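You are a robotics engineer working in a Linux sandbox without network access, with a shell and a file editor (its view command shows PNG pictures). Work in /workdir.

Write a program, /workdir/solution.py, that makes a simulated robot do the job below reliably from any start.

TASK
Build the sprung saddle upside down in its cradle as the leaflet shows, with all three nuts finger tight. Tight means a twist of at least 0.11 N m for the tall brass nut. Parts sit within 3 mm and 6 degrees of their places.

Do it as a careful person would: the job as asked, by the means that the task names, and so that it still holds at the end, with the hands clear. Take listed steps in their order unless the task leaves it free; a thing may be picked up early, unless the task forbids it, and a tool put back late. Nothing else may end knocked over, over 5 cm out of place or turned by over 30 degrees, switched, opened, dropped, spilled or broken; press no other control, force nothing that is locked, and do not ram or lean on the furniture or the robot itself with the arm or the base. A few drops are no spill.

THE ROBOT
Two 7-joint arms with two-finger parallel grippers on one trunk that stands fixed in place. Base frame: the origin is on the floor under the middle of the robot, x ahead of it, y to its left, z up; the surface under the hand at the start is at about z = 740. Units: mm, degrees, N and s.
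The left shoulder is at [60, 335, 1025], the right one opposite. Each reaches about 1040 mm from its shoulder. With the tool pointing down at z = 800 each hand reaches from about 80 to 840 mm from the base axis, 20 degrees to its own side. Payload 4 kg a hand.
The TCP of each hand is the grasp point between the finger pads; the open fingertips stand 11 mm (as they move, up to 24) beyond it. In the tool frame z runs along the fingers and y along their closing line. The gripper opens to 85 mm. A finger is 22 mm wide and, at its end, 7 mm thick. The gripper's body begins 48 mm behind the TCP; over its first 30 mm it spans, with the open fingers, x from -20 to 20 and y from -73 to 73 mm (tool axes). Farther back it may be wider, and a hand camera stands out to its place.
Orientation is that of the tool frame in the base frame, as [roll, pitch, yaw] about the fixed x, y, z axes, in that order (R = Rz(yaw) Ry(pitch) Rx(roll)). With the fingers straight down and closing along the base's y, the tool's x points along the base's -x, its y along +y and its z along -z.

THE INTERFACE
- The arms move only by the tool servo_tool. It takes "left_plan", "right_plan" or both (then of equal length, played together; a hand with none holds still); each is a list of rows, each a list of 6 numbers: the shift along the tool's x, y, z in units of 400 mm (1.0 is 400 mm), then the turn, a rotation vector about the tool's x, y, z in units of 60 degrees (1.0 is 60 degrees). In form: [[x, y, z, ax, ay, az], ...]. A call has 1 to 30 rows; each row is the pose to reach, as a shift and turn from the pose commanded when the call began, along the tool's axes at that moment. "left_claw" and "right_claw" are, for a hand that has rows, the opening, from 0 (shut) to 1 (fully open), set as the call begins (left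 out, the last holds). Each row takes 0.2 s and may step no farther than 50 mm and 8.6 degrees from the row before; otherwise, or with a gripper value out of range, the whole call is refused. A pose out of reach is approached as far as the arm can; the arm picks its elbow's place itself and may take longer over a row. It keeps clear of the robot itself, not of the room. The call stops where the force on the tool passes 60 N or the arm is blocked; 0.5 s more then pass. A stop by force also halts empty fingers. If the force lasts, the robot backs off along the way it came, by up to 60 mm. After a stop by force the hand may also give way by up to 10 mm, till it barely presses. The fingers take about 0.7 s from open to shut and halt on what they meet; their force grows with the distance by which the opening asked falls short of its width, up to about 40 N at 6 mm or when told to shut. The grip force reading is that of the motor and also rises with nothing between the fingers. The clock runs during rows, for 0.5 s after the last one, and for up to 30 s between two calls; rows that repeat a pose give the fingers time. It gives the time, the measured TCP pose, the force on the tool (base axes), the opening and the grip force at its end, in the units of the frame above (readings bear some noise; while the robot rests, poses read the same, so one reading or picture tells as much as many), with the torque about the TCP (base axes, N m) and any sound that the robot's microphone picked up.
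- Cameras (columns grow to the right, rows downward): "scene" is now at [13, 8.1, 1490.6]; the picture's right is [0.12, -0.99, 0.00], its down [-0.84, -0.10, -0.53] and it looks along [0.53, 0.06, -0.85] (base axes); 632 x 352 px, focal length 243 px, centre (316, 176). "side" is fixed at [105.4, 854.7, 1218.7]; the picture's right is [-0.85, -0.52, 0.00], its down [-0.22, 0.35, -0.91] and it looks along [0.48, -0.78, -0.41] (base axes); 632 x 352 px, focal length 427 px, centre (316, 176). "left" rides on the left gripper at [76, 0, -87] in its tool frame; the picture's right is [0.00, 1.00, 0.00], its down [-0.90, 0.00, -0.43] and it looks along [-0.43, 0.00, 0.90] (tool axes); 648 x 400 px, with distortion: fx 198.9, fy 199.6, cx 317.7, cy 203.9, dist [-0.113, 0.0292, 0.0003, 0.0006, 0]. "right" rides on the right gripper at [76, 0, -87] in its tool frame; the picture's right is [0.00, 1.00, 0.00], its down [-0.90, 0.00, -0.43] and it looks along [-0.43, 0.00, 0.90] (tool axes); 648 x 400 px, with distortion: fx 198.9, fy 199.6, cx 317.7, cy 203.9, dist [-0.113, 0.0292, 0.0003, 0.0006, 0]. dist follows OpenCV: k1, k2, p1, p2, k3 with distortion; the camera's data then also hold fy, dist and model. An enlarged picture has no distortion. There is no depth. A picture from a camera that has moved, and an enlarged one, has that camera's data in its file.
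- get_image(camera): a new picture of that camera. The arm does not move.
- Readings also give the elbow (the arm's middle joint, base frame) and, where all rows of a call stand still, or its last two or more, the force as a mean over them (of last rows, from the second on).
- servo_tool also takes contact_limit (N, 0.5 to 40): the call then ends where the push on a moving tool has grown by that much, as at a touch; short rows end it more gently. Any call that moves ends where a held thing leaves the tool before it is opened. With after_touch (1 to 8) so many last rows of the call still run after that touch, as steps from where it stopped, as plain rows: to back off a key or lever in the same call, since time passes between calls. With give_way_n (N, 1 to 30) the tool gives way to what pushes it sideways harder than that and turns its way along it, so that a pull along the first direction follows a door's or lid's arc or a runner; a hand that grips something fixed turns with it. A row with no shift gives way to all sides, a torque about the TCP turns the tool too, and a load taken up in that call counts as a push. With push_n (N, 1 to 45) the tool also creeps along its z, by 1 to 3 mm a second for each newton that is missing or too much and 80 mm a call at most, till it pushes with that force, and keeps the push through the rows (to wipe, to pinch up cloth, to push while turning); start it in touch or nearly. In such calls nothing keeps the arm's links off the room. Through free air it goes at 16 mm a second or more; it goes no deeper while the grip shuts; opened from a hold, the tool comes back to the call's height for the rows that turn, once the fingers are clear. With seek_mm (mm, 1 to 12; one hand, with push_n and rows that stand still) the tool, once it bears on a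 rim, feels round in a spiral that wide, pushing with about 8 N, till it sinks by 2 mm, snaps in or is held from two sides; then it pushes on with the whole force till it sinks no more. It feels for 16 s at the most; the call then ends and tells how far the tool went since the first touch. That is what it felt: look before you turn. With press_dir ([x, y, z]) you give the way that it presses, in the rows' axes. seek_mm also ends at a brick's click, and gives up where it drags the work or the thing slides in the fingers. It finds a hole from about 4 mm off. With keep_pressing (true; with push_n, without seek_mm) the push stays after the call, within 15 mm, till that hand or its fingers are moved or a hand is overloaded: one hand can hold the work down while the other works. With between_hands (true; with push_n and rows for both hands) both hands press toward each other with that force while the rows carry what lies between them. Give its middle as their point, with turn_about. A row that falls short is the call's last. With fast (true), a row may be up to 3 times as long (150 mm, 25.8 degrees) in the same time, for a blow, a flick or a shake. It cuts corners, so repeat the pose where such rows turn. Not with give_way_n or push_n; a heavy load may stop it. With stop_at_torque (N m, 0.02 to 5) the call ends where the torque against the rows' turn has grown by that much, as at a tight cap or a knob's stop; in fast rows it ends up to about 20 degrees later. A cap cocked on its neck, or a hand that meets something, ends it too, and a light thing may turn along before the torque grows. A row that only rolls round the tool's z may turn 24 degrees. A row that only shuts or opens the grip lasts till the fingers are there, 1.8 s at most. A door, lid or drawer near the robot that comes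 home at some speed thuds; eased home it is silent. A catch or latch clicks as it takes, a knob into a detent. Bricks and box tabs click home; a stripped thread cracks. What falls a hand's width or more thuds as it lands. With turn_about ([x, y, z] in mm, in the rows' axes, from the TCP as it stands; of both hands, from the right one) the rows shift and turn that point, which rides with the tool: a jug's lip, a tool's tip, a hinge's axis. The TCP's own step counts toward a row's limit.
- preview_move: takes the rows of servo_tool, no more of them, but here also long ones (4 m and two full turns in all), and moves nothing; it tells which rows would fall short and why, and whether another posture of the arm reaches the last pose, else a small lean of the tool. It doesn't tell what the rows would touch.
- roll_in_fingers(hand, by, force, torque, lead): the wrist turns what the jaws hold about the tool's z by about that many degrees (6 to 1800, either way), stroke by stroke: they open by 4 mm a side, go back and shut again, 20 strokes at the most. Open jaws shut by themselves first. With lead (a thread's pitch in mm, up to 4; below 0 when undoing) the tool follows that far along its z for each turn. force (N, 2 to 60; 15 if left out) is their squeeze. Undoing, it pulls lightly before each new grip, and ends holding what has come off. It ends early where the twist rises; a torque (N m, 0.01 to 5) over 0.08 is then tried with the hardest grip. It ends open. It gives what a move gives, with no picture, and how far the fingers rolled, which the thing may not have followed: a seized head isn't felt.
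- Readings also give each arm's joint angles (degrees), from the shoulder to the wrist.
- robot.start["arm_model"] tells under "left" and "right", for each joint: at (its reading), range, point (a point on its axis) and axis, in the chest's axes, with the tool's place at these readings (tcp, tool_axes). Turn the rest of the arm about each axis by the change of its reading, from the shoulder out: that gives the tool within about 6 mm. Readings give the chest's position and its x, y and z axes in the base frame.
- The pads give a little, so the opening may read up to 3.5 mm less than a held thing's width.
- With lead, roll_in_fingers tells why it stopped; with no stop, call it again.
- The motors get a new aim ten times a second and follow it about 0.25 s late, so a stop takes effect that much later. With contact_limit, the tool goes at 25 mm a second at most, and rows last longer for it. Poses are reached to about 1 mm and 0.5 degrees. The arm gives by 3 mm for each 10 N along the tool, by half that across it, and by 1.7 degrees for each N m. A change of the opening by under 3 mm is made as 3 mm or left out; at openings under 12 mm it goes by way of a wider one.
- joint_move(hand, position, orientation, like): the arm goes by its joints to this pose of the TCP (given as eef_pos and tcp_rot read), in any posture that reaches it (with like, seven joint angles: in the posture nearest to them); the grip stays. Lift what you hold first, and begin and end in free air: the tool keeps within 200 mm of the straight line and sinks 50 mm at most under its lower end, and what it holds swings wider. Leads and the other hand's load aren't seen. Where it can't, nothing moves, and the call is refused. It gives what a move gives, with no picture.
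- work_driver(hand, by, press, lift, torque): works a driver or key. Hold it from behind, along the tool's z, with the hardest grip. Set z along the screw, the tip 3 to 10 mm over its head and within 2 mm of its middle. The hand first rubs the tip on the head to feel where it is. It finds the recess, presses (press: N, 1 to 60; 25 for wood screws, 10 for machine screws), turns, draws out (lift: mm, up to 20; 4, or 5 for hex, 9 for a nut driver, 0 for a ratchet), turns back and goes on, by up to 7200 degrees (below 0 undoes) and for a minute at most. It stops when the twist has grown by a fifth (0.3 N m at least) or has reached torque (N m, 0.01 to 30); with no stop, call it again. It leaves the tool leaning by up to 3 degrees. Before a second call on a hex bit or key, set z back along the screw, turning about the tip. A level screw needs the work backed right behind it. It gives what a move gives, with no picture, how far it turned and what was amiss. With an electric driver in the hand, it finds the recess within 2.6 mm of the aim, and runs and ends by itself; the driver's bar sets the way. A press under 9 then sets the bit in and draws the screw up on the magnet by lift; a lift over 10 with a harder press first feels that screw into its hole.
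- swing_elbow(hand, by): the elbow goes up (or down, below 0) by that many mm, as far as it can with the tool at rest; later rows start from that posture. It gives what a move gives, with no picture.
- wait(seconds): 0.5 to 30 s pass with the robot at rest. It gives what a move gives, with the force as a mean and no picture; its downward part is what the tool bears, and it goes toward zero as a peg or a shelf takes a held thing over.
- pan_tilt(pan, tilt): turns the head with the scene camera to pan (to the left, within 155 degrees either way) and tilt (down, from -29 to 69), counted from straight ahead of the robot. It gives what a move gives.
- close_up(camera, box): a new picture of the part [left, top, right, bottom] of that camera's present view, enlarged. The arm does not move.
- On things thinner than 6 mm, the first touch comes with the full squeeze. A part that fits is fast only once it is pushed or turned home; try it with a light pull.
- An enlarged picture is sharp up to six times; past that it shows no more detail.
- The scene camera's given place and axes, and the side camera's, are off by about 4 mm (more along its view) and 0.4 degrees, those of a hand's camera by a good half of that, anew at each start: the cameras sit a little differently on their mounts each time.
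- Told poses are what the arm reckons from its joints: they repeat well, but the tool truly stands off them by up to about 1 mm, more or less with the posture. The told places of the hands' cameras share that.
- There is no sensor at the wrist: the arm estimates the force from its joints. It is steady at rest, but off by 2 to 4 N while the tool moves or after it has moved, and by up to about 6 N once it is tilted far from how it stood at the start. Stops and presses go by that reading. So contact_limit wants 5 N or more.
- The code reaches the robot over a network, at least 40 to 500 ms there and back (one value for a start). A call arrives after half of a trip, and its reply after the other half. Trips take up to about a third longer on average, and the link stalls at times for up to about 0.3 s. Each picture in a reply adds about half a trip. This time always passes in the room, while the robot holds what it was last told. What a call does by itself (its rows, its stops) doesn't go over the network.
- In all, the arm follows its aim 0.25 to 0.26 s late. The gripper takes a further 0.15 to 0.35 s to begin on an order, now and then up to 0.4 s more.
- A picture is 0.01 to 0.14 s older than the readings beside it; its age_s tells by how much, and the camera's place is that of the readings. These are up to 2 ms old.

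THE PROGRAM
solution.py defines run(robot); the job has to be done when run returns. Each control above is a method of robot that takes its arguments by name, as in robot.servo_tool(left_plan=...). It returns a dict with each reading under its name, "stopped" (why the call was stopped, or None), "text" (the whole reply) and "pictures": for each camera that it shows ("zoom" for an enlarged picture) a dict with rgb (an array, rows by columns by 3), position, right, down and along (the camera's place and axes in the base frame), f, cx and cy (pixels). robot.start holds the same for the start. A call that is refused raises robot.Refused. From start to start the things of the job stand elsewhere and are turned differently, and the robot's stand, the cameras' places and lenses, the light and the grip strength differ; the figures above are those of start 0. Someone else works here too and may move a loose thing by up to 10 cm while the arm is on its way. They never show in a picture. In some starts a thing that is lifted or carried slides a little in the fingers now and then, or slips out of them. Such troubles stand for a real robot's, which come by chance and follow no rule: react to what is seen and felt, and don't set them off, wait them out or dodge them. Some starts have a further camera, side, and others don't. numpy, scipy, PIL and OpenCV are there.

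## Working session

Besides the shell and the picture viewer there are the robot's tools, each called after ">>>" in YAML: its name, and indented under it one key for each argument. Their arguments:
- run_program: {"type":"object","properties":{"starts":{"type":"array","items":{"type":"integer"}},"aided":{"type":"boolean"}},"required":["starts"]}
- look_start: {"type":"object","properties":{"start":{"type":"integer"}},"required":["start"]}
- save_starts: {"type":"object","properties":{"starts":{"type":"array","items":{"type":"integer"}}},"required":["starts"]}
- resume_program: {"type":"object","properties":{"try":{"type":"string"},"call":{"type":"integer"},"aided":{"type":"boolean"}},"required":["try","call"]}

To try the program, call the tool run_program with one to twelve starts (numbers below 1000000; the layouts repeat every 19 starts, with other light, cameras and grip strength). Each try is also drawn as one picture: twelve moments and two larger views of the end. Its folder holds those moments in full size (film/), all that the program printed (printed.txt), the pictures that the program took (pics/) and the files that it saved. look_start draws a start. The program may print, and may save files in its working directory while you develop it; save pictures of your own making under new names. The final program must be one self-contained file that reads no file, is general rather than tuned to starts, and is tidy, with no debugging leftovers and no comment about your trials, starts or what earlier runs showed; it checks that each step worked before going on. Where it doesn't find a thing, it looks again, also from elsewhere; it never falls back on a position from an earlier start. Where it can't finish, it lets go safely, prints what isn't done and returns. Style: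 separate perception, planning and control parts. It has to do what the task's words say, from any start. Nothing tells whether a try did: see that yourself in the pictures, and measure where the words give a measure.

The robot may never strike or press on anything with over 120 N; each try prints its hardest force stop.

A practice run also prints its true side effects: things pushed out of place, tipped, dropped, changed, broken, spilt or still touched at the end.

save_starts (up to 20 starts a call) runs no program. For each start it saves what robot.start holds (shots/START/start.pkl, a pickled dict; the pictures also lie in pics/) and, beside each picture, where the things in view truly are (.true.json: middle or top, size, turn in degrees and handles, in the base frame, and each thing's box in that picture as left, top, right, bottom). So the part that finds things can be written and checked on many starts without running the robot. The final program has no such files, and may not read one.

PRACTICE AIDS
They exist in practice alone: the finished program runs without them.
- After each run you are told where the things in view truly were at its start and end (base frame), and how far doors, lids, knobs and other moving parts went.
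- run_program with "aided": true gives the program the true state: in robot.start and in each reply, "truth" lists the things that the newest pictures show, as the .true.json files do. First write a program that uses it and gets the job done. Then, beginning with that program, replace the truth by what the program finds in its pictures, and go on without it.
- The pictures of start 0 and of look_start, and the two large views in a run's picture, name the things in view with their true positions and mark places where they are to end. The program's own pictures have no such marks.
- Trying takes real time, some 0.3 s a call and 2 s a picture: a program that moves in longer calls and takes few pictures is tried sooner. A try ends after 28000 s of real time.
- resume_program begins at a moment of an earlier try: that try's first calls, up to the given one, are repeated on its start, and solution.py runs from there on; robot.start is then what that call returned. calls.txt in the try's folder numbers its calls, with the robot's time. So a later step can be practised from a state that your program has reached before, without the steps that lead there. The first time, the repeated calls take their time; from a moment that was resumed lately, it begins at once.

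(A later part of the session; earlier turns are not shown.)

```bash
cd /workdir; ls; wc -l src/*.py; cat dev/build.py
```

```text
dev
pics
runs
shots
solution.py
src
start0
   278 src/a_geometry.py
   210 src/b_models.py
   245 src/c_fit.py
   197 src/d_scene.py
   237 src/d_tparts.py
   419 src/e_plan.py
   175 src/g_control.py
   512 src/h_job.py
  2273 total
import glob,sys
s='\n\n'.join(open(f).read() for f in sorted(glob.glob('/workdir/src/[a-y]_*.py')))
for extra in sys.argv[1:]: s+='\n\n'+open(extra).read()
open('/workdir/solution.py','w').write(s)
compile(s,'solution.py','exec')
```

```bash
cd /workdir; cat src/a_geometry.py src/b_models.py src/c_fit.py
```

```text
import collections
import contextlib
import copy
import functools
import itertools
import math
from dataclasses import dataclass, field

import cv2
import numpy as np
from scipy.spatial.transform import Rotation

# ======================================================================================
# Geometry: poses and simple solids (mm and degrees throughout)
# ======================================================================================

X, Y, Z = np.eye(3)


def unit(v):
    v = np.asarray(v, float)
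    return v / np.maximum(np.linalg.norm(v, axis=-1, keepdims=True), 1e-9)


def cross(a, b):
    return np.array([a[1] * b[2] - a[2] * b[1], a[2] * b[0] - a[0] * b[2], a[0] * b[1] - a[1] * b[0]], float)


def turn(axis, degrees=1.0):
    """Rotation matrix for the rotation vector axis * degrees."""
    return cv2.Rodrigues(np.radians(np.asarray(axis, float) * degrees))[0]


def turn_vector(rotation):
    return Rotation.from_matrix(rotation).as_rotvec(degrees=True)


def angle(a, b):
    return math.degrees(math.atan2(math.hypot(*cross(a, b)), np.dot(a, b)))


def swing(a, b):
    """The smallest rotation that takes direction a to direction b."""
    axis = cross(a, b)
    if np.linalg.norm(axis) < 1e-9:
        axis = cross(a, X if abs(unit(a)[0]) < 0.9 else Y)
    return turn(unit(axis), angle(a, b))


def heading(v):
    return math.degrees(math.atan2(v[1], v[0]))


def wrap(degrees, period=360.0):
    return (degrees + period / 2) % period - period / 2


def pose(position=(0, 0, 0), rotation=None):
    matrix = np.eye(4)
    matrix[:3, 3] = position
    if rotation is not None:
        matrix[:3, :3] = rotation
    return matrix


def inverse(matrix):
    return pose(-matrix[:3, :3].T @ matrix[:3, 3], matrix[:3, :3].T)


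def carry(matrix, points):
    return np.asarray(points, float) @ matrix[:3, :3].T + matrix[:3, 3]


def within(points, low, high):
    """Which points lie in the box between two corners."""
    x, y, z = points.T
    return (x > low[0]) & (x < high[0]) & (y > low[1]) & (y < high[1]) & (z > low[2]) & (z < high[2])


def shifted(matrix, offset):
    return pose(matrix[:3, 3] + offset, matrix[:3, :3])


def blend(a, b, share):
    """The pose that lies this share of the way from a to b."""
    step = inverse(a) @ b
    return a @ pose(share * step[:3, 3], turn(turn_vector(step[:3, :3]), share))


def line_samples(a, b, step):
    """Points along a straight edge, and its direction at each."""
    count = max(1, round(np.linalg.norm(b - a) / step))
    share = (np.arange(count)[:, None] + 0.5) / count
    return a + share * (b - a), np.tile(unit(b - a), (count, 1))


def circle_samples(centre, radius, step):
    count = max(12, round(2 * math.pi * radius / step))
    a = np.linspace(0, 2 * math.pi, count, endpoint=False)
    cos, sin, zero = np.cos(a), np.sin(a), np.zeros(count)
    return centre + radius * np.stack([cos, sin, zero], 1), np.stack([-sin, cos, zero], 1)


def slab_span(start, rate, low, high):
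    """Where start + t * rate lies between low and high."""
    rate = np.where(np.abs(rate) < 1e-9, 1e-9, rate)
    a, b = (low - start) / rate, (high - start) / rate
    return np.minimum(a, b), np.maximum(a, b)


class Convex:
    """A solid that fills the hull of its edges, holes aside."""

    @functools.cache
    def convex_pieces(self):
        return [edge_points([self], 4)]


class Ring(Convex):
    """A cylinder along z, hollow if it has a bore."""

    def __init__(self, diameter, bore, low, high, at=(0, 0)):
        self.outer, self.inner = diameter / 2, bore / 2
        self.low, self.high, self.at = low, high, np.array([*at, 0.0])

    def distance(self, points):
        radial = np.hypot(points[:, 0] - self.at[0], points[:, 1] - self.at[1]) - self.outer
        axial = np.maximum(self.low - points[:, 2], points[:, 2] - self.high)
        return (np.hypot(np.maximum(radial, 0), np.maximum(axial, 0))
                + np.minimum(np.maximum(radial, axial), 0))

    def hides(self, points, rays, reach):
        p, d = (points - self.at)[:, :2], rays[:, :2]
        enter, leave = slab_span(points[:, 2], rays[:, 2], self.low + 0.02, self.high - 0.02)
        enter, leave = np.maximum(enter, 0), np.minimum(leave, reach)
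        a, b = np.maximum((d * d).sum(1), 1e-9), (p * d).sum(1)

        def inside(radius):
            half = np.sqrt(np.maximum(b * b - a * ((p * p).sum(1) - radius ** 2), 0))
            return np.maximum(np.minimum(leave, (half - b) / a)
                              - np.maximum(enter, (-half - b) / a), 0)

        return inside(self.outer - 0.02) - inside(self.inner + 0.02) > 0.05

    def edges(self, eye, step):
        found = [circle_samples(self.at + Z * z, radius, step)
                 for radius in (self.outer, self.inner) if radius for z in (self.low, self.high)]
        to_eye = (eye - self.at) * [1, 1, 0]
        if np.linalg.norm(to_eye) > self.outer and self.high - self.low > step:
            spread = math.degrees(math.acos(self.outer / np.linalg.norm(to_eye)))
            for side in (spread, -spread):
                flank = self.at + turn(Z, side) @ unit(to_eye) * self.outer
                found.append(line_samples(flank + Z * self.low, flank + Z * self.high, step))
        return found


class Bore(Ring):
    """The rims of a hole in another solid."""

    def __init__(self, diameter, low, high):
        super().__init__(diameter, diameter, low, high)

    def edges(self, eye, step):
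        return [circle_samples(Z * z, self.outer, step) for z in (self.low, self.high)]


class Prism(Convex):
    """A convex outline, counter-clockwise, drawn out along z."""

    def __init__(self, corners, low, high):
        self.corners = np.array([[*corner, 0.0] for corner in corners])
        self.low, self.high = low, high
        sides = np.cross(unit(np.roll(self.corners, -1, 0) - self.corners), Z)
        self.normals = np.vstack([sides, Z, -Z])
        self.offsets = np.append((sides * self.corners).sum(1), [high, -low])

    def distance(self, points):
        return (self.normals @ points.T - self.offsets[:, None]).max(0)

    def hides(self, points, rays, reach):
        enter, leave = slab_span(points @ self.normals.T, rays @ self.normals.T,
                                 -1e5, self.offsets - 0.02)
        return np.minimum(leave.min(1), reach) - np.maximum(enter.max(1), 0) > 0.05

    def edges(self, eye, step):
        found = []
        for a, b in zip(self.corners, np.roll(self.corners, -1, 0)):
            found += [line_samples(a + Z * z, b + Z * z, step) for z in (self.low, self.high)]
            found.append(line_samples(a + Z * self.low, a + Z * self.high, step))
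        return found


def box(xs, ys, zs):
    (x0, x1), (y0, y1) = sorted(xs), sorted(ys)
    return Prism([(x0, y0), (x1, y0), (x1, y1), (x0, y1)], *sorted(zs))


class Wire:
    """A round rod bent along a line of points."""

    def __init__(self, path, diameter):
        path = np.array(path, float)
        self.starts, self.spans, self.radius = path[:-1], np.diff(path, axis=0), diameter / 2
        self.squares = (self.spans ** 2).sum(1)

    def distance(self, points):
        offset = points[:, None] - self.starts
        share = np.clip((offset * self.spans).sum(2) / self.squares, 0, 1)
        return np.linalg.norm(offset - share[..., None] * self.spans, axis=2).min(1) - self.radius

    def hides(self, points, rays, reach):
        along_span = points @ self.spans.T - (self.starts * self.spans).sum(1)
        along_ray = (points * rays).sum(1)[:, None] - rays @ self.starts.T
        both = rays @ self.spans.T
        share = np.clip((along_span - along_ray * both) / np.maximum(self.squares - both ** 2, 1e-6), 0, 1)
        depth = np.clip(share * both - along_ray, 0, reach[:, None])
        apart = (points ** 2).sum(1)[:, None] - 2 * points @ self.starts.T + (self.starts ** 2).sum(1)
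        gap = (apart + depth ** 2 + share ** 2 * self.squares
               + 2 * (depth * along_ray - share * along_span - depth * share * both))
        return (gap < (self.radius - 0.15) ** 2).any(1)

    def edges(self, eye, step):
        lengths = np.sqrt(self.squares)
        ends = np.cumsum(lengths)
        run = np.arange(step / 2, ends[-1], step)
        k = np.searchsorted(ends, run)
        points = self.starts[k] + self.spans[k] * (1 - (ends[k] - run) / lengths[k])[:, None]
        tangents = unit(self.spans[k])
        aside = self.radius * unit(np.cross(tangents, eye - points))
        return [(points + aside, tangents), (points - aside, tangents)]

    def convex_pieces(self):
        ball = self.radius * np.vstack([np.eye(3), -np.eye(3)])
        return [np.vstack([start + ball, start + span + ball]) for start, span in zip(self.starts, self.spans)]


class Lines:
    """Bare straight edges."""

    def __init__(self, lines):
        self.lines = np.array(lines, float)

    def hides(self, points, rays, reach):
        return np.zeros(len(points), bool)

    def edges(self, eye, step):
        return [line_samples(a, b, step) for a, b in self.lines]


def edge_points(solids, step):
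    return np.vstack([edge[0] for solid in solids for edge in solid.edges(np.zeros(3), step)])


@dataclass
class Body:
    """Solids that stand at a pose; the gripper keeps at least the margin away from them."""
    solids: list
    at: np.ndarray = field(default_factory=pose)
    margin: float = 2.0

    def distance(self, points):
        local = carry(inverse(self.at), points)
        return np.min([solid.distance(local) for solid in self.solids], axis=0)

    def hides(self, points, eye):
        local = carry(inverse(self.at), points)
        rays = carry(inverse(self.at), eye) - local
        reach = np.linalg.norm(rays, axis=1)
        return np.any([solid.hides(local, rays / reach[:, None], reach) for solid in self.solids], axis=0)

    def outline(self, eye, step, others=()):
        """Points and tangents, in the base frame, of the edges that can be seen from eye."""
        local_eye = carry(inverse(self.at), eye)
        edges = [edge for solid in self.solids for edge in solid.edges(local_eye, step)]
        points = carry(self.at, np.vstack([edge[0] for edge in edges]))
        tangents = np.vstack([edge[1] for edge in edges]) @ self.at[:3, :3].T
        seen = ~np.any([body.hides(points, eye) for body in (self, *others)], axis=0)
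        return points[seen], tangents[seen]
# ======================================================================================
# Models: the parts, the job board and the gripper
# ======================================================================================

HOLE = 9.6


@dataclass(frozen=True, eq=False)
class Grip:
    """A way to hold a part: with no spin and no pitch the fingers point down its z and close along its y."""
    width: float            # between the pads
    point: tuple            # what goes between the pads
    bites: tuple            # how far the fingertips may reach past that point, best first
    spins: tuple = None     # the turns about z at which the pads lie flat on the part; None for any
    endwise: bool = False   # the pads close along the part's z instead
    spare: bool = False     # good only for moving the part to a clear spot


@dataclass(frozen=True, eq=False)
class Kind:
    """A kind of part, modelled about its own z axis as it sits in the finished saddle."""
    name: str
    colour: str
    solids: list
    grips: list             # best first
    rests: list             # the turns at which it lies still on level ground
    topple: float           # from up to this tilt it falls upright
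    period: float = 0.0     # it looks the same after this turn about z; 0 if it is round
    two_ended: bool = False
    hull: list = None       # simpler solids that enclose it

    @property
    def width(self):
        return self.grips[0].width

    @property
    def keyed(self):
        """Whether it fits only at one turn about z."""
        return self.period == 360 and not self.two_ended

    @property
    def eyes(self):
        """The rings of a part that goes on several studs."""
        return [solid for solid in self.solids if isinstance(solid, Ring) and self.keyed]

    @property
    def least_score(self):
        """How much of its outline has to show for it to count as seen."""
        return 0.35 if self.colour in ("brass", "orange") else 0.22

    def rim(self):
        return edge_points(self.hull or self.solids, 4)

    def middle(self):
        return (self.rim.min(0) + self.rim.max(0)) / 2

    def radius(self):
        return np.linalg.norm(self.rim - self.middle, axis=1).max()

    def depth(self, rotation):
        """How far its lowest point lies under its origin."""
        return -(self.rim @ rotation[2]).min()


def hexagon(across):
    return [across / math.sqrt(3) * turn(Z, a)[:2, 0] for a in range(30, 390, 60)]


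def coil():
    turns = np.linspace(-2.5, 2.5, 91)
    rise = np.sign(turns) * np.interp(np.abs(turns), (0, 1.75, 2.5), (0, 18.3, 20.4))
    return Wire([turn(Z, 360 * t) @ X * -18.4 + Z * z for t, z in zip(turns, rise)], 5)


def rail(side):
    bends = [(-165, 5.9, -27.8), (-150, 12, -27.4), (-118, 21.5, 3.4), (-50, 21.5, 3.4), (-20, 41, 2.5)]
    return Wire([(x, side * y, z) for x, y, z in bends], 6.8)


def by_ends(length, bites, point=(0, 0, 0)):
    return Grip(length, point, bites, (0, 180), endwise=True, spare=True)


UPRIGHT, LYING, OVERTURNED = 0 * X, 90 * X, 180 * X
SEAT = Kind("spring seat", "dark", [Ring(46, HOLE, -4, 0), Ring(29.6, HOLE, 0, 4)],
            [Grip(46, (0, 0, -2), (5, 3, 2))], [UPRIGHT, OVERTURNED], 76)
CAP = Kind("spring cap", "pale", [Ring(46, HOLE, 0.5, 3.5), Ring(29.6, HOLE, -3.5, 0.5)],
           [Grip(46, (0, 0, 2), (7, 3.5, 1.5))], [UPRIGHT, OVERTURNED], 76)
BUFFER = Kind("buffer", "orange", [Ring(22.8, 8.8, -17.8, 17.8)],
              [Grip(23, (0, 0, 5), (9, 5)), by_ends(35.6, (7, 3))], [UPRIGHT, LYING], 25, two_ended=True)
BUSH = Kind("nose bush", "pale", [Ring(22, HOLE, -11, 11)],
            [Grip(22, (0, 0, 2), (8, 4)), by_ends(22, (7, 3))], [UPRIGHT, LYING], 25, two_ended=True)
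SPRING = Kind("coil spring", "chrome", [coil()],
              [Grip(42, (0, 0, 5), (12, 6))], [UPRIGHT, LYING], 25, 360, True, [Ring(42, 32, -23, 23)])
NUT = Kind("nut", "brass", [Prism(hexagon(14), -5.5, 5.5), Bore(8.4, -5.5, 5.5)],
           [Grip(14, (0, 0, 0), (3.5, 2), tuple(range(30, 360, 60))), by_ends(11, (4, 1.5))],
           [UPRIGHT, LYING], 25, 60, True)
FRAME = Kind("rail frame", "dark", [Ring(23, HOLE, 0, 3.4, (0, -55)), Ring(23, HOLE, 0, 3.4, (0, 55)),
                                    Ring(23, HOLE, -31, -27.6, (-176, 0)), rail(1), rail(-1)],
             [Grip(50, (x, 0, 3.4), (10, 6, 3), (0, 180)) for x in (-78, -60, -102)], [11.5 * Y, OVERTURNED], 76, 360)
BRACKET = Kind("reflector bracket", "red", [Ring(22.8, HOLE, 0, 3, (-55, 0)), Ring(22.8, HOLE, 0, 3, (55, 0)),
< truncated lines 383-424 >
...9, 0, z - 12, z - 2, (x, y))]


LANDMARKS = RIVETS + [solid for tip in STUD_TIPS for solid in stud_end(*tip)]
BOARD_OUTLINE = [SLAB, *SHELL, *CRADLE]
LEAFLET_LEAN = 27.0
LEAFLET = box((0, 1), (-210, 210), (0, 297))
LEAFLET_STAND = box((0, 180), (-210, 210), (0, 297))


@dataclass(frozen=True, eq=False)
class Step:
    """One part of the leaflet: the studs that it goes on, and its place on the saddle."""
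    kind: Kind
    studs: tuple
    height: float
    yaw: float = 0.0

    @property
    def place(self):
        x, y, _ = STUD_TIPS[list(self.studs[:2])].mean(0)
        return pose((x, y, DECK + self.height), turn(Z, self.yaw))

    def __str__(self):
        where = ("on the near rear stud", "on the far rear stud", "on the nose stud")
        return f"{self.kind.name} {where[self.studs[0]] if len(self.studs) == 1 else 'on its studs'}"


STEPS = [*(Step(kind, (stud,), height) for kind, height in ((SEAT, 4), (BUFFER, 26), (SPRING, 27), (CAP, 49.2))
           for stud in (1, 0)),
         Step(BUSH, (2,), 11), Step(FRAME, (0, 1, 2), 53, -90), Step(BRACKET, (0, 1), 56.5),
         Step(NUT, (1,), 65), Step(NUT, (0,), 65), Step(NUT, (2,), 31)]

# The gripper, in the tool frame.
PALM = -48.0
FULL_OPENING = 85.0
HOUSING = [Ring(76, 0, -140, -80), Ring(95, 0, -330, -140), box((-15, 15), (-73, 73), (-105, -80)),
           box((40, 99), (-19, 19), (-125, -77)), box((-55, -28), (-20, 20), (-124, -78)),
           box((0, 85), (-48, 48), (-205, -150))]


def fingertip(opening):
    """How far the fingertips stand beyond the TCP; each finger swings on a link."""
    return math.sqrt(57.5 ** 2 - (opening / 2 - 5.7) ** 2) - 33


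def fingers(opening):
    half, tip = opening / 2, fingertip(opening)
    widest = max(65, half + 31)
    solids = [box((-20, 20), (-widest, widest), (-80, PALM))]
    for side in (1, -1):
        for depth, inner, outer, back, front in (
                (11, half, half + 7, tip - 37.5, tip), (8, half + 6, half + 13, tip - 38, tip - 6),
                (14, half + 1, half + 31, tip - 52, tip - 38), (19, half + 1, max(52, half + 31), PALM, tip - 52)):
            solids.append(box((-depth, depth), (side * inner, side * outer), (back, front)))
    return solids


def pad_edges(opening):
    """The edges of the finger pads that the hand's camera sees."""
    half, tip = opening / 2, fingertip(opening)
    lines = [[(11, 1.5, -34), (11, 1.5, -3)], [(11, 6.7, -34), (11, 6.7, -3)],
             [(11, 2.2, -3.1), (11, 6.2, -3.1)], [(11, 2.2, -37.35), (11, 6.2, -37.35)],
             [(-8, 0, 0.2), (8, 0, 0.2)], [(-10.9, 0, -25), (-10.9, 0, -3)]]
    return [Lines((np.array(lines) + (0, half, tip)) * (1, side, 1)) for side in (1, -1)]
# ======================================================================================
# Perception: pictures, and fitting the edges of a model to them
# ======================================================================================


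def told_pose(picture):
    axes = np.stack([picture["right"], picture["down"], picture["along"]], 1)
    return pose(picture["position"], Rotation.from_matrix(axes).as_matrix())


class View:
    """An undistorted picture from a camera that sits on a mount on its carrier (tool or head)."""

    BINS = 12

    def __init__(self, picture, carrier, mount, screens=()):
        self.rgb = picture["rgb"]
        self.f, self.centre = picture["f"], np.array([picture["cx"], picture["cy"]]) - 0.5
        self.carrier, self.mount, self.screens = carrier, mount, list(screens)
        self._maps = {}

    def slopes(self):
        """How the tones change to the right and downward, with differences of colour stressed."""
        tones = cv2.GaussianBlur(np.log(self.rgb.astype(np.float32) + 30), (0, 0), 1.0)
        tones = 2 * tones - tones.mean(2, keepdims=True)
        return [cv2.Sobel(tones, cv2.CV_32F, *order, scale=1 / 8) for order in ((1, 0), (0, 1))]

    def grain(self):
        return max(0.004, 3 * float(np.median(np.linalg.norm(self.slopes[0], axis=2))))

    @property
    def at(self):
        return self.carrier @ self.mount

    @property
    def eye(self):
        return self.at[:3, 3]

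    def pixels(self, points):
        local = carry(inverse(self.at), points)
        return self.f * local[..., :2] / np.maximum(local[..., 2:], 1.0) + self.centre

    def rays(self, pixels):
        flat = (np.asarray(pixels, float) - self.centre) / self.f
        return unit(np.concatenate([flat, np.ones_like(flat[..., :1])], -1)) @ self.at[:3, :3].T

    def on_level(self, pixels, z):
        rays = self.rays(pixels)
        return self.eye + rays * ((z - self.eye[2]) / rays[..., 2:])

    def inside(self, pixels, margin=3):
        return ((pixels >= margin) & (pixels < np.array(self.rgb.shape[1::-1]) - 1 - margin)).all(-1)

    def mm_per_pixel(self, point):
        return carry(inverse(self.at), point)[2] / self.f

    def outline(self, body, step, others=()):
        """Visible edge points of a body, their pixels and their normals in the picture."""
        points, tangents = body.outline(self.eye, step, [*self.screens, *others])
        pixels = self.pixels(points)
        along = self.pixels(points + 0.1 * tangents) - pixels
        keep = self.inside(pixels) & (np.linalg.norm(along, axis=1) * self.mm_per_pixel(body.at[:3, 3]) > 0.025)
        return points[keep], pixels[keep], unit(along[keep])[:, ::-1] * [1, -1]

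    def silhouette(self, bodies, margin=0):
        """The pixels that these bodies cover, with so many pixels more all round."""
        mask = np.zeros(self.rgb.shape[:2], np.uint8)
        for body in bodies:
            for solid in body.solids:
                for piece in solid.convex_pieces():
                    points = carry(body.at, piece)
                    points = points[carry(inverse(self.at), points)[:, 2] > 20]
                    if len(points) > 2:
                        cv2.fillConvexPoly(mask, cv2.convexHull(self.pixels(points).round().astype(np.int32)), 1)
        kernel = cv2.getStructuringElement(cv2.MORPH_ELLIPSE, (2 * abs(margin) + 1,) * 2)
        return (cv2.dilate if margin > 0 else cv2.erode)(mask, kernel) > 0

    def redrawn(self, other, z):
        """Another view's picture as this one would show it, if all that it shows lay at this height."""
        rows, columns = np.indices(self.rgb.shape[:2])
        pixels = other.pixels(self.on_level(np.dstack([columns, rows]), z))
        return np.where(other.inside(pixels)[..., None],
                        cv2.remap(other.rgb, pixels.astype(np.float32), None, cv2.INTER_LINEAR), self.rgb)

    def strength(self, across, along):
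        """From 0 to 1: how plainly the slopes across and along a line speak for an edge on it."""
        clear = np.maximum(np.linalg.norm(across, axis=-1) - 1.5 * np.linalg.norm(along, axis=-1), 0)
        return clear ** 2 / (clear ** 2 + (2 * self.grain) ** 2)

    def edges(self):
        """For each direction of the normal, the strength of edges from 0 to 255."""
        gx, gy = self.slopes
        angles = np.arange(self.BINS, dtype=np.float32) * math.pi / self.BINS
        return [cv2.convertScaleAbs(cv2.blur(self.strength(gx * cos + gy * sin, gy * cos - gx * sin), (3, 3)), alpha=255)
                for cos, sin in zip(np.cos(angles), np.sin(angles))]

    def edge_maps(self, slack):
        """The same for edges within slack pixels."""
        if slack not in self._maps:
            square = np.ones((2 * slack + 1,) * 2, np.uint8)
            self._maps[slack] = np.array([cv2.blur(cv2.dilate(edges, square), (slack | 1,) * 2) for edges in self.edges])
        return self._maps[slack]

    def nearest_edges(self, pixels, normals, reach):
        """Offset along each normal to the likeliest edge within reach pixels, and its strength."""
        steps = np.arange(-math.ceil(reach) - 1, math.ceil(reach) + 2, dtype=float)
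        tangents = normals[:, ::-1] * [1, -1]
        line = pixels[:, None] + steps[:, None] * normals[:, None]
        gx, gy = (sum(cv2.remap(slope, (line + side * tangents[:, None]).astype(np.float32), None,
                                cv2.INTER_LINEAR) for side in (-1.5, 0, 1.5)) / 3 for slope in self.slopes)
        nx, ny = normals[:, None, :1], normals[:, None, 1:]
        across = gx * nx + gy * ny
        size = np.linalg.norm(across, axis=2)
        strength = self.strength(across, gy * nx - gx * ny)[:, 1:-1]
        before, here, after = size[:, :-2], size[:, 1:-1], size[:, 2:]
        peak = (here >= before) & (here > after)
        offsets = steps[1:-1] + np.clip(0.5 * (before - after) / np.minimum(before - 2 * here + after, -1e-9), -0.5, 0.5)
        best = (peak * strength * here ** 0.25 / (1 + (2 * offsets / reach) ** 2)).argmax(1)
        rows = np.arange(len(best))
        return offsets[rows, best], (peak * strength)[rows, best]


@dataclass
class Fit:
    at: np.ndarray
    score: float


def sample_step(views, solids, at, count):
    """The spacing that puts about so many points on the edges that one view shows."""
    points, _ = Body(solids, at).outline(views[0].eye, 2.0)
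    return float(np.clip(2.0 * len(points) / count, 0.3, 25.0))


def edge_scores(views, body, shifts, spacing, step, others):
    """For each shift of a body, the share of its outline that lies near edges in the views."""
    total, count = np.zeros(len(shifts)), 0
    for view in views:
        points, _, normals = view.outline(body, step, others)
        slack = max(1, round(0.5 * spacing / view.mm_per_pixel(body.at[:3, 3])))
        bins = np.round(np.arctan2(normals[:, 1], normals[:, 0]) / math.pi * View.BINS).astype(int) % View.BINS
        pixels = np.round(view.pixels(points + shifts[:, None])).astype(int)
        inside = view.inside(pixels, 0)
        pixels[~inside] = 0
        total += (view.edge_maps(slack)[bins, pixels[..., 1], pixels[..., 0]] * inside).sum(1)
        count += len(points)
    return total / 255 / (count + 10)


def search(views, solids, guesses, shifts, others=(), keep=3):
    """Tries every guessed pose at every shift, and gives the best few."""
    spacing = np.sort(np.linalg.norm(shifts - shifts[len(shifts) // 2], axis=1))[1]
    step = sample_step(views, solids, guesses[0], 110)
    found = []
    for guess in guesses:
        scores = edge_scores(views, Body(solids, guess), shifts, spacing, step, others)
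        for _ in range(keep):
            best = scores.argmax()
            found.append(Fit(shifted(guess, shifts[best]), scores[best]))
            scores[np.linalg.norm(shifts - shifts[best], axis=1) < 2.5 * spacing] = 0
    return sorted(found, key=lambda fit: -fit.score)[:keep]


def edge_equations(view, body, step, reach, others):
    """Per edge point: its offset in mm, how a shift and turn of the body changes that, its weight."""
    points, pixels, normals = view.outline(body, step, others)
    if not len(points):
        return points, np.zeros(0), np.zeros((0, 3)), np.zeros(0)
    scale = view.mm_per_pixel(body.at[:3, 3])
    reach = max(reach / scale, 2.0)
    offsets, strength = view.nearest_edges(pixels, normals, reach)
    local = carry(inverse(view.at), points)
    slope = np.column_stack([normals, -(normals * local[:, :2]).sum(1) / local[:, 2]])
    slope = (slope * view.f * scale / local[:, 2:]) @ view.at[:3, :3].T
    return points, offsets * scale, slope, strength / (1 + (3 * offsets / reach) ** 2) ** 2


def motion_rows(points, slope, frame):
    """How the offsets change with a shift (mm) along and a turn (degrees) about a frame's axes."""
    axes = frame[:3, :3]
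    return np.hstack([slope @ axes, np.cross(points - frame[:3, 3], slope) @ axes * math.pi / 180])


EDGE_NOISE = 0.4


def refine(views, solids, guess, doubt, others=(), reaches=(2.0, 2.0, 1.2, 1.2, 0.7, 0.7, 0.5, 0.5), axes=None):
    """Moves a model onto the edges; doubt tells how far it may shift along and turn about the axes."""
    axes = np.eye(3) if axes is None else axes
    stiffness = np.diag(1 / np.square(doubt))
    step = sample_step(views, solids, guess, 300)
    change, at, score = np.zeros(6), guess, 0.0
    for reach in reaches:
        normal, pull, weights = stiffness.copy(), -stiffness @ change, []
        for view in views:
            points, offsets, slope, weight = edge_equations(view, Body(solids, at), step, reach, others)
            rows = motion_rows(points, slope, pose(at[:3, 3], axes))
            normal += rows.T @ (rows * weight[:, None]) / EDGE_NOISE ** 2
            pull += rows.T @ (offsets * weight) / EDGE_NOISE ** 2
            weights.append(np.sqrt(weight))
        change += np.linalg.solve(normal, pull)
        at = pose(guess[:3, 3] + axes @ change[:3], turn(axes @ change[3:]) @ guess[:3, :3])
        weights = np.concatenate(weights)
        score = weights.sum() / (len(weights) + 10)
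    return Fit(at, float(score))


def calibrate(views, solids, guess, doubt, known, reach):
    """Finds a camera's mount from views of a model at rest and from (view, body) pairs whose
    body stands at a known pose. Gives the mount and the model's fit."""
    stiffness = np.diag(1 / np.square([*doubt, 3, 3, 3, 0.3, 0.3, 0.3]))
    first = views[0].mount
    change, at, mount, score = np.zeros(12), guess, first, 0.0
    for share in (1, 1, 0.8, 0.8, 0.6, 0.6, 0.5, 0.5, 0.4, 0.4):
        normal, pull, weights = stiffness.copy(), -stiffness @ change, []
        for view, body in [*((view, None) for view in views), *known]:
            view.mount = mount
            scale = view.mm_per_pixel((body.at if body else at)[:3, 3])
            points, offsets, slope, weight = edge_equations(
                view, body or Body(solids, at), max(1.0, 2 * scale), reach * share * scale, ())
            rows = np.hstack([motion_rows(points, slope, pose(at[:3, 3])) * (body is None),
                              -motion_rows(points, slope, view.at)])
            normal += rows.T @ (rows * weight[:, None]) / scale ** 2
            pull += rows.T @ (offsets * weight) / scale ** 2
            weights += [] if body else [np.sqrt(weight)]
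        change += np.linalg.solve(normal, pull)
        at = pose(guess[:3, 3] + change[:3], turn(change[3:6]) @ guess[:3, :3])
        mount = first @ pose(change[6:9], turn(change[9:]))
        score = np.concatenate(weights).mean()
    return mount, Fit(at, float(score))


def remount(view, seen, true):
    """The camera's mount at which a body that it sees at one pose would stand at its true pose."""
    return inverse(view.carrier) @ true @ inverse(seen) @ view.at


def grid(reach, spacing, axes=(X, Y)):
    """Shifts that fill a line, a disc or a ball, the null shift in the middle."""
    steps = np.arange(-(reach // spacing), reach // spacing + 1) * spacing
    shifts = np.array(list(itertools.product(steps, repeat=len(axes)))) @ np.array(axes)
    return shifts[np.linalg.norm(shifts, axis=1) <= reach + 1e-6]
```

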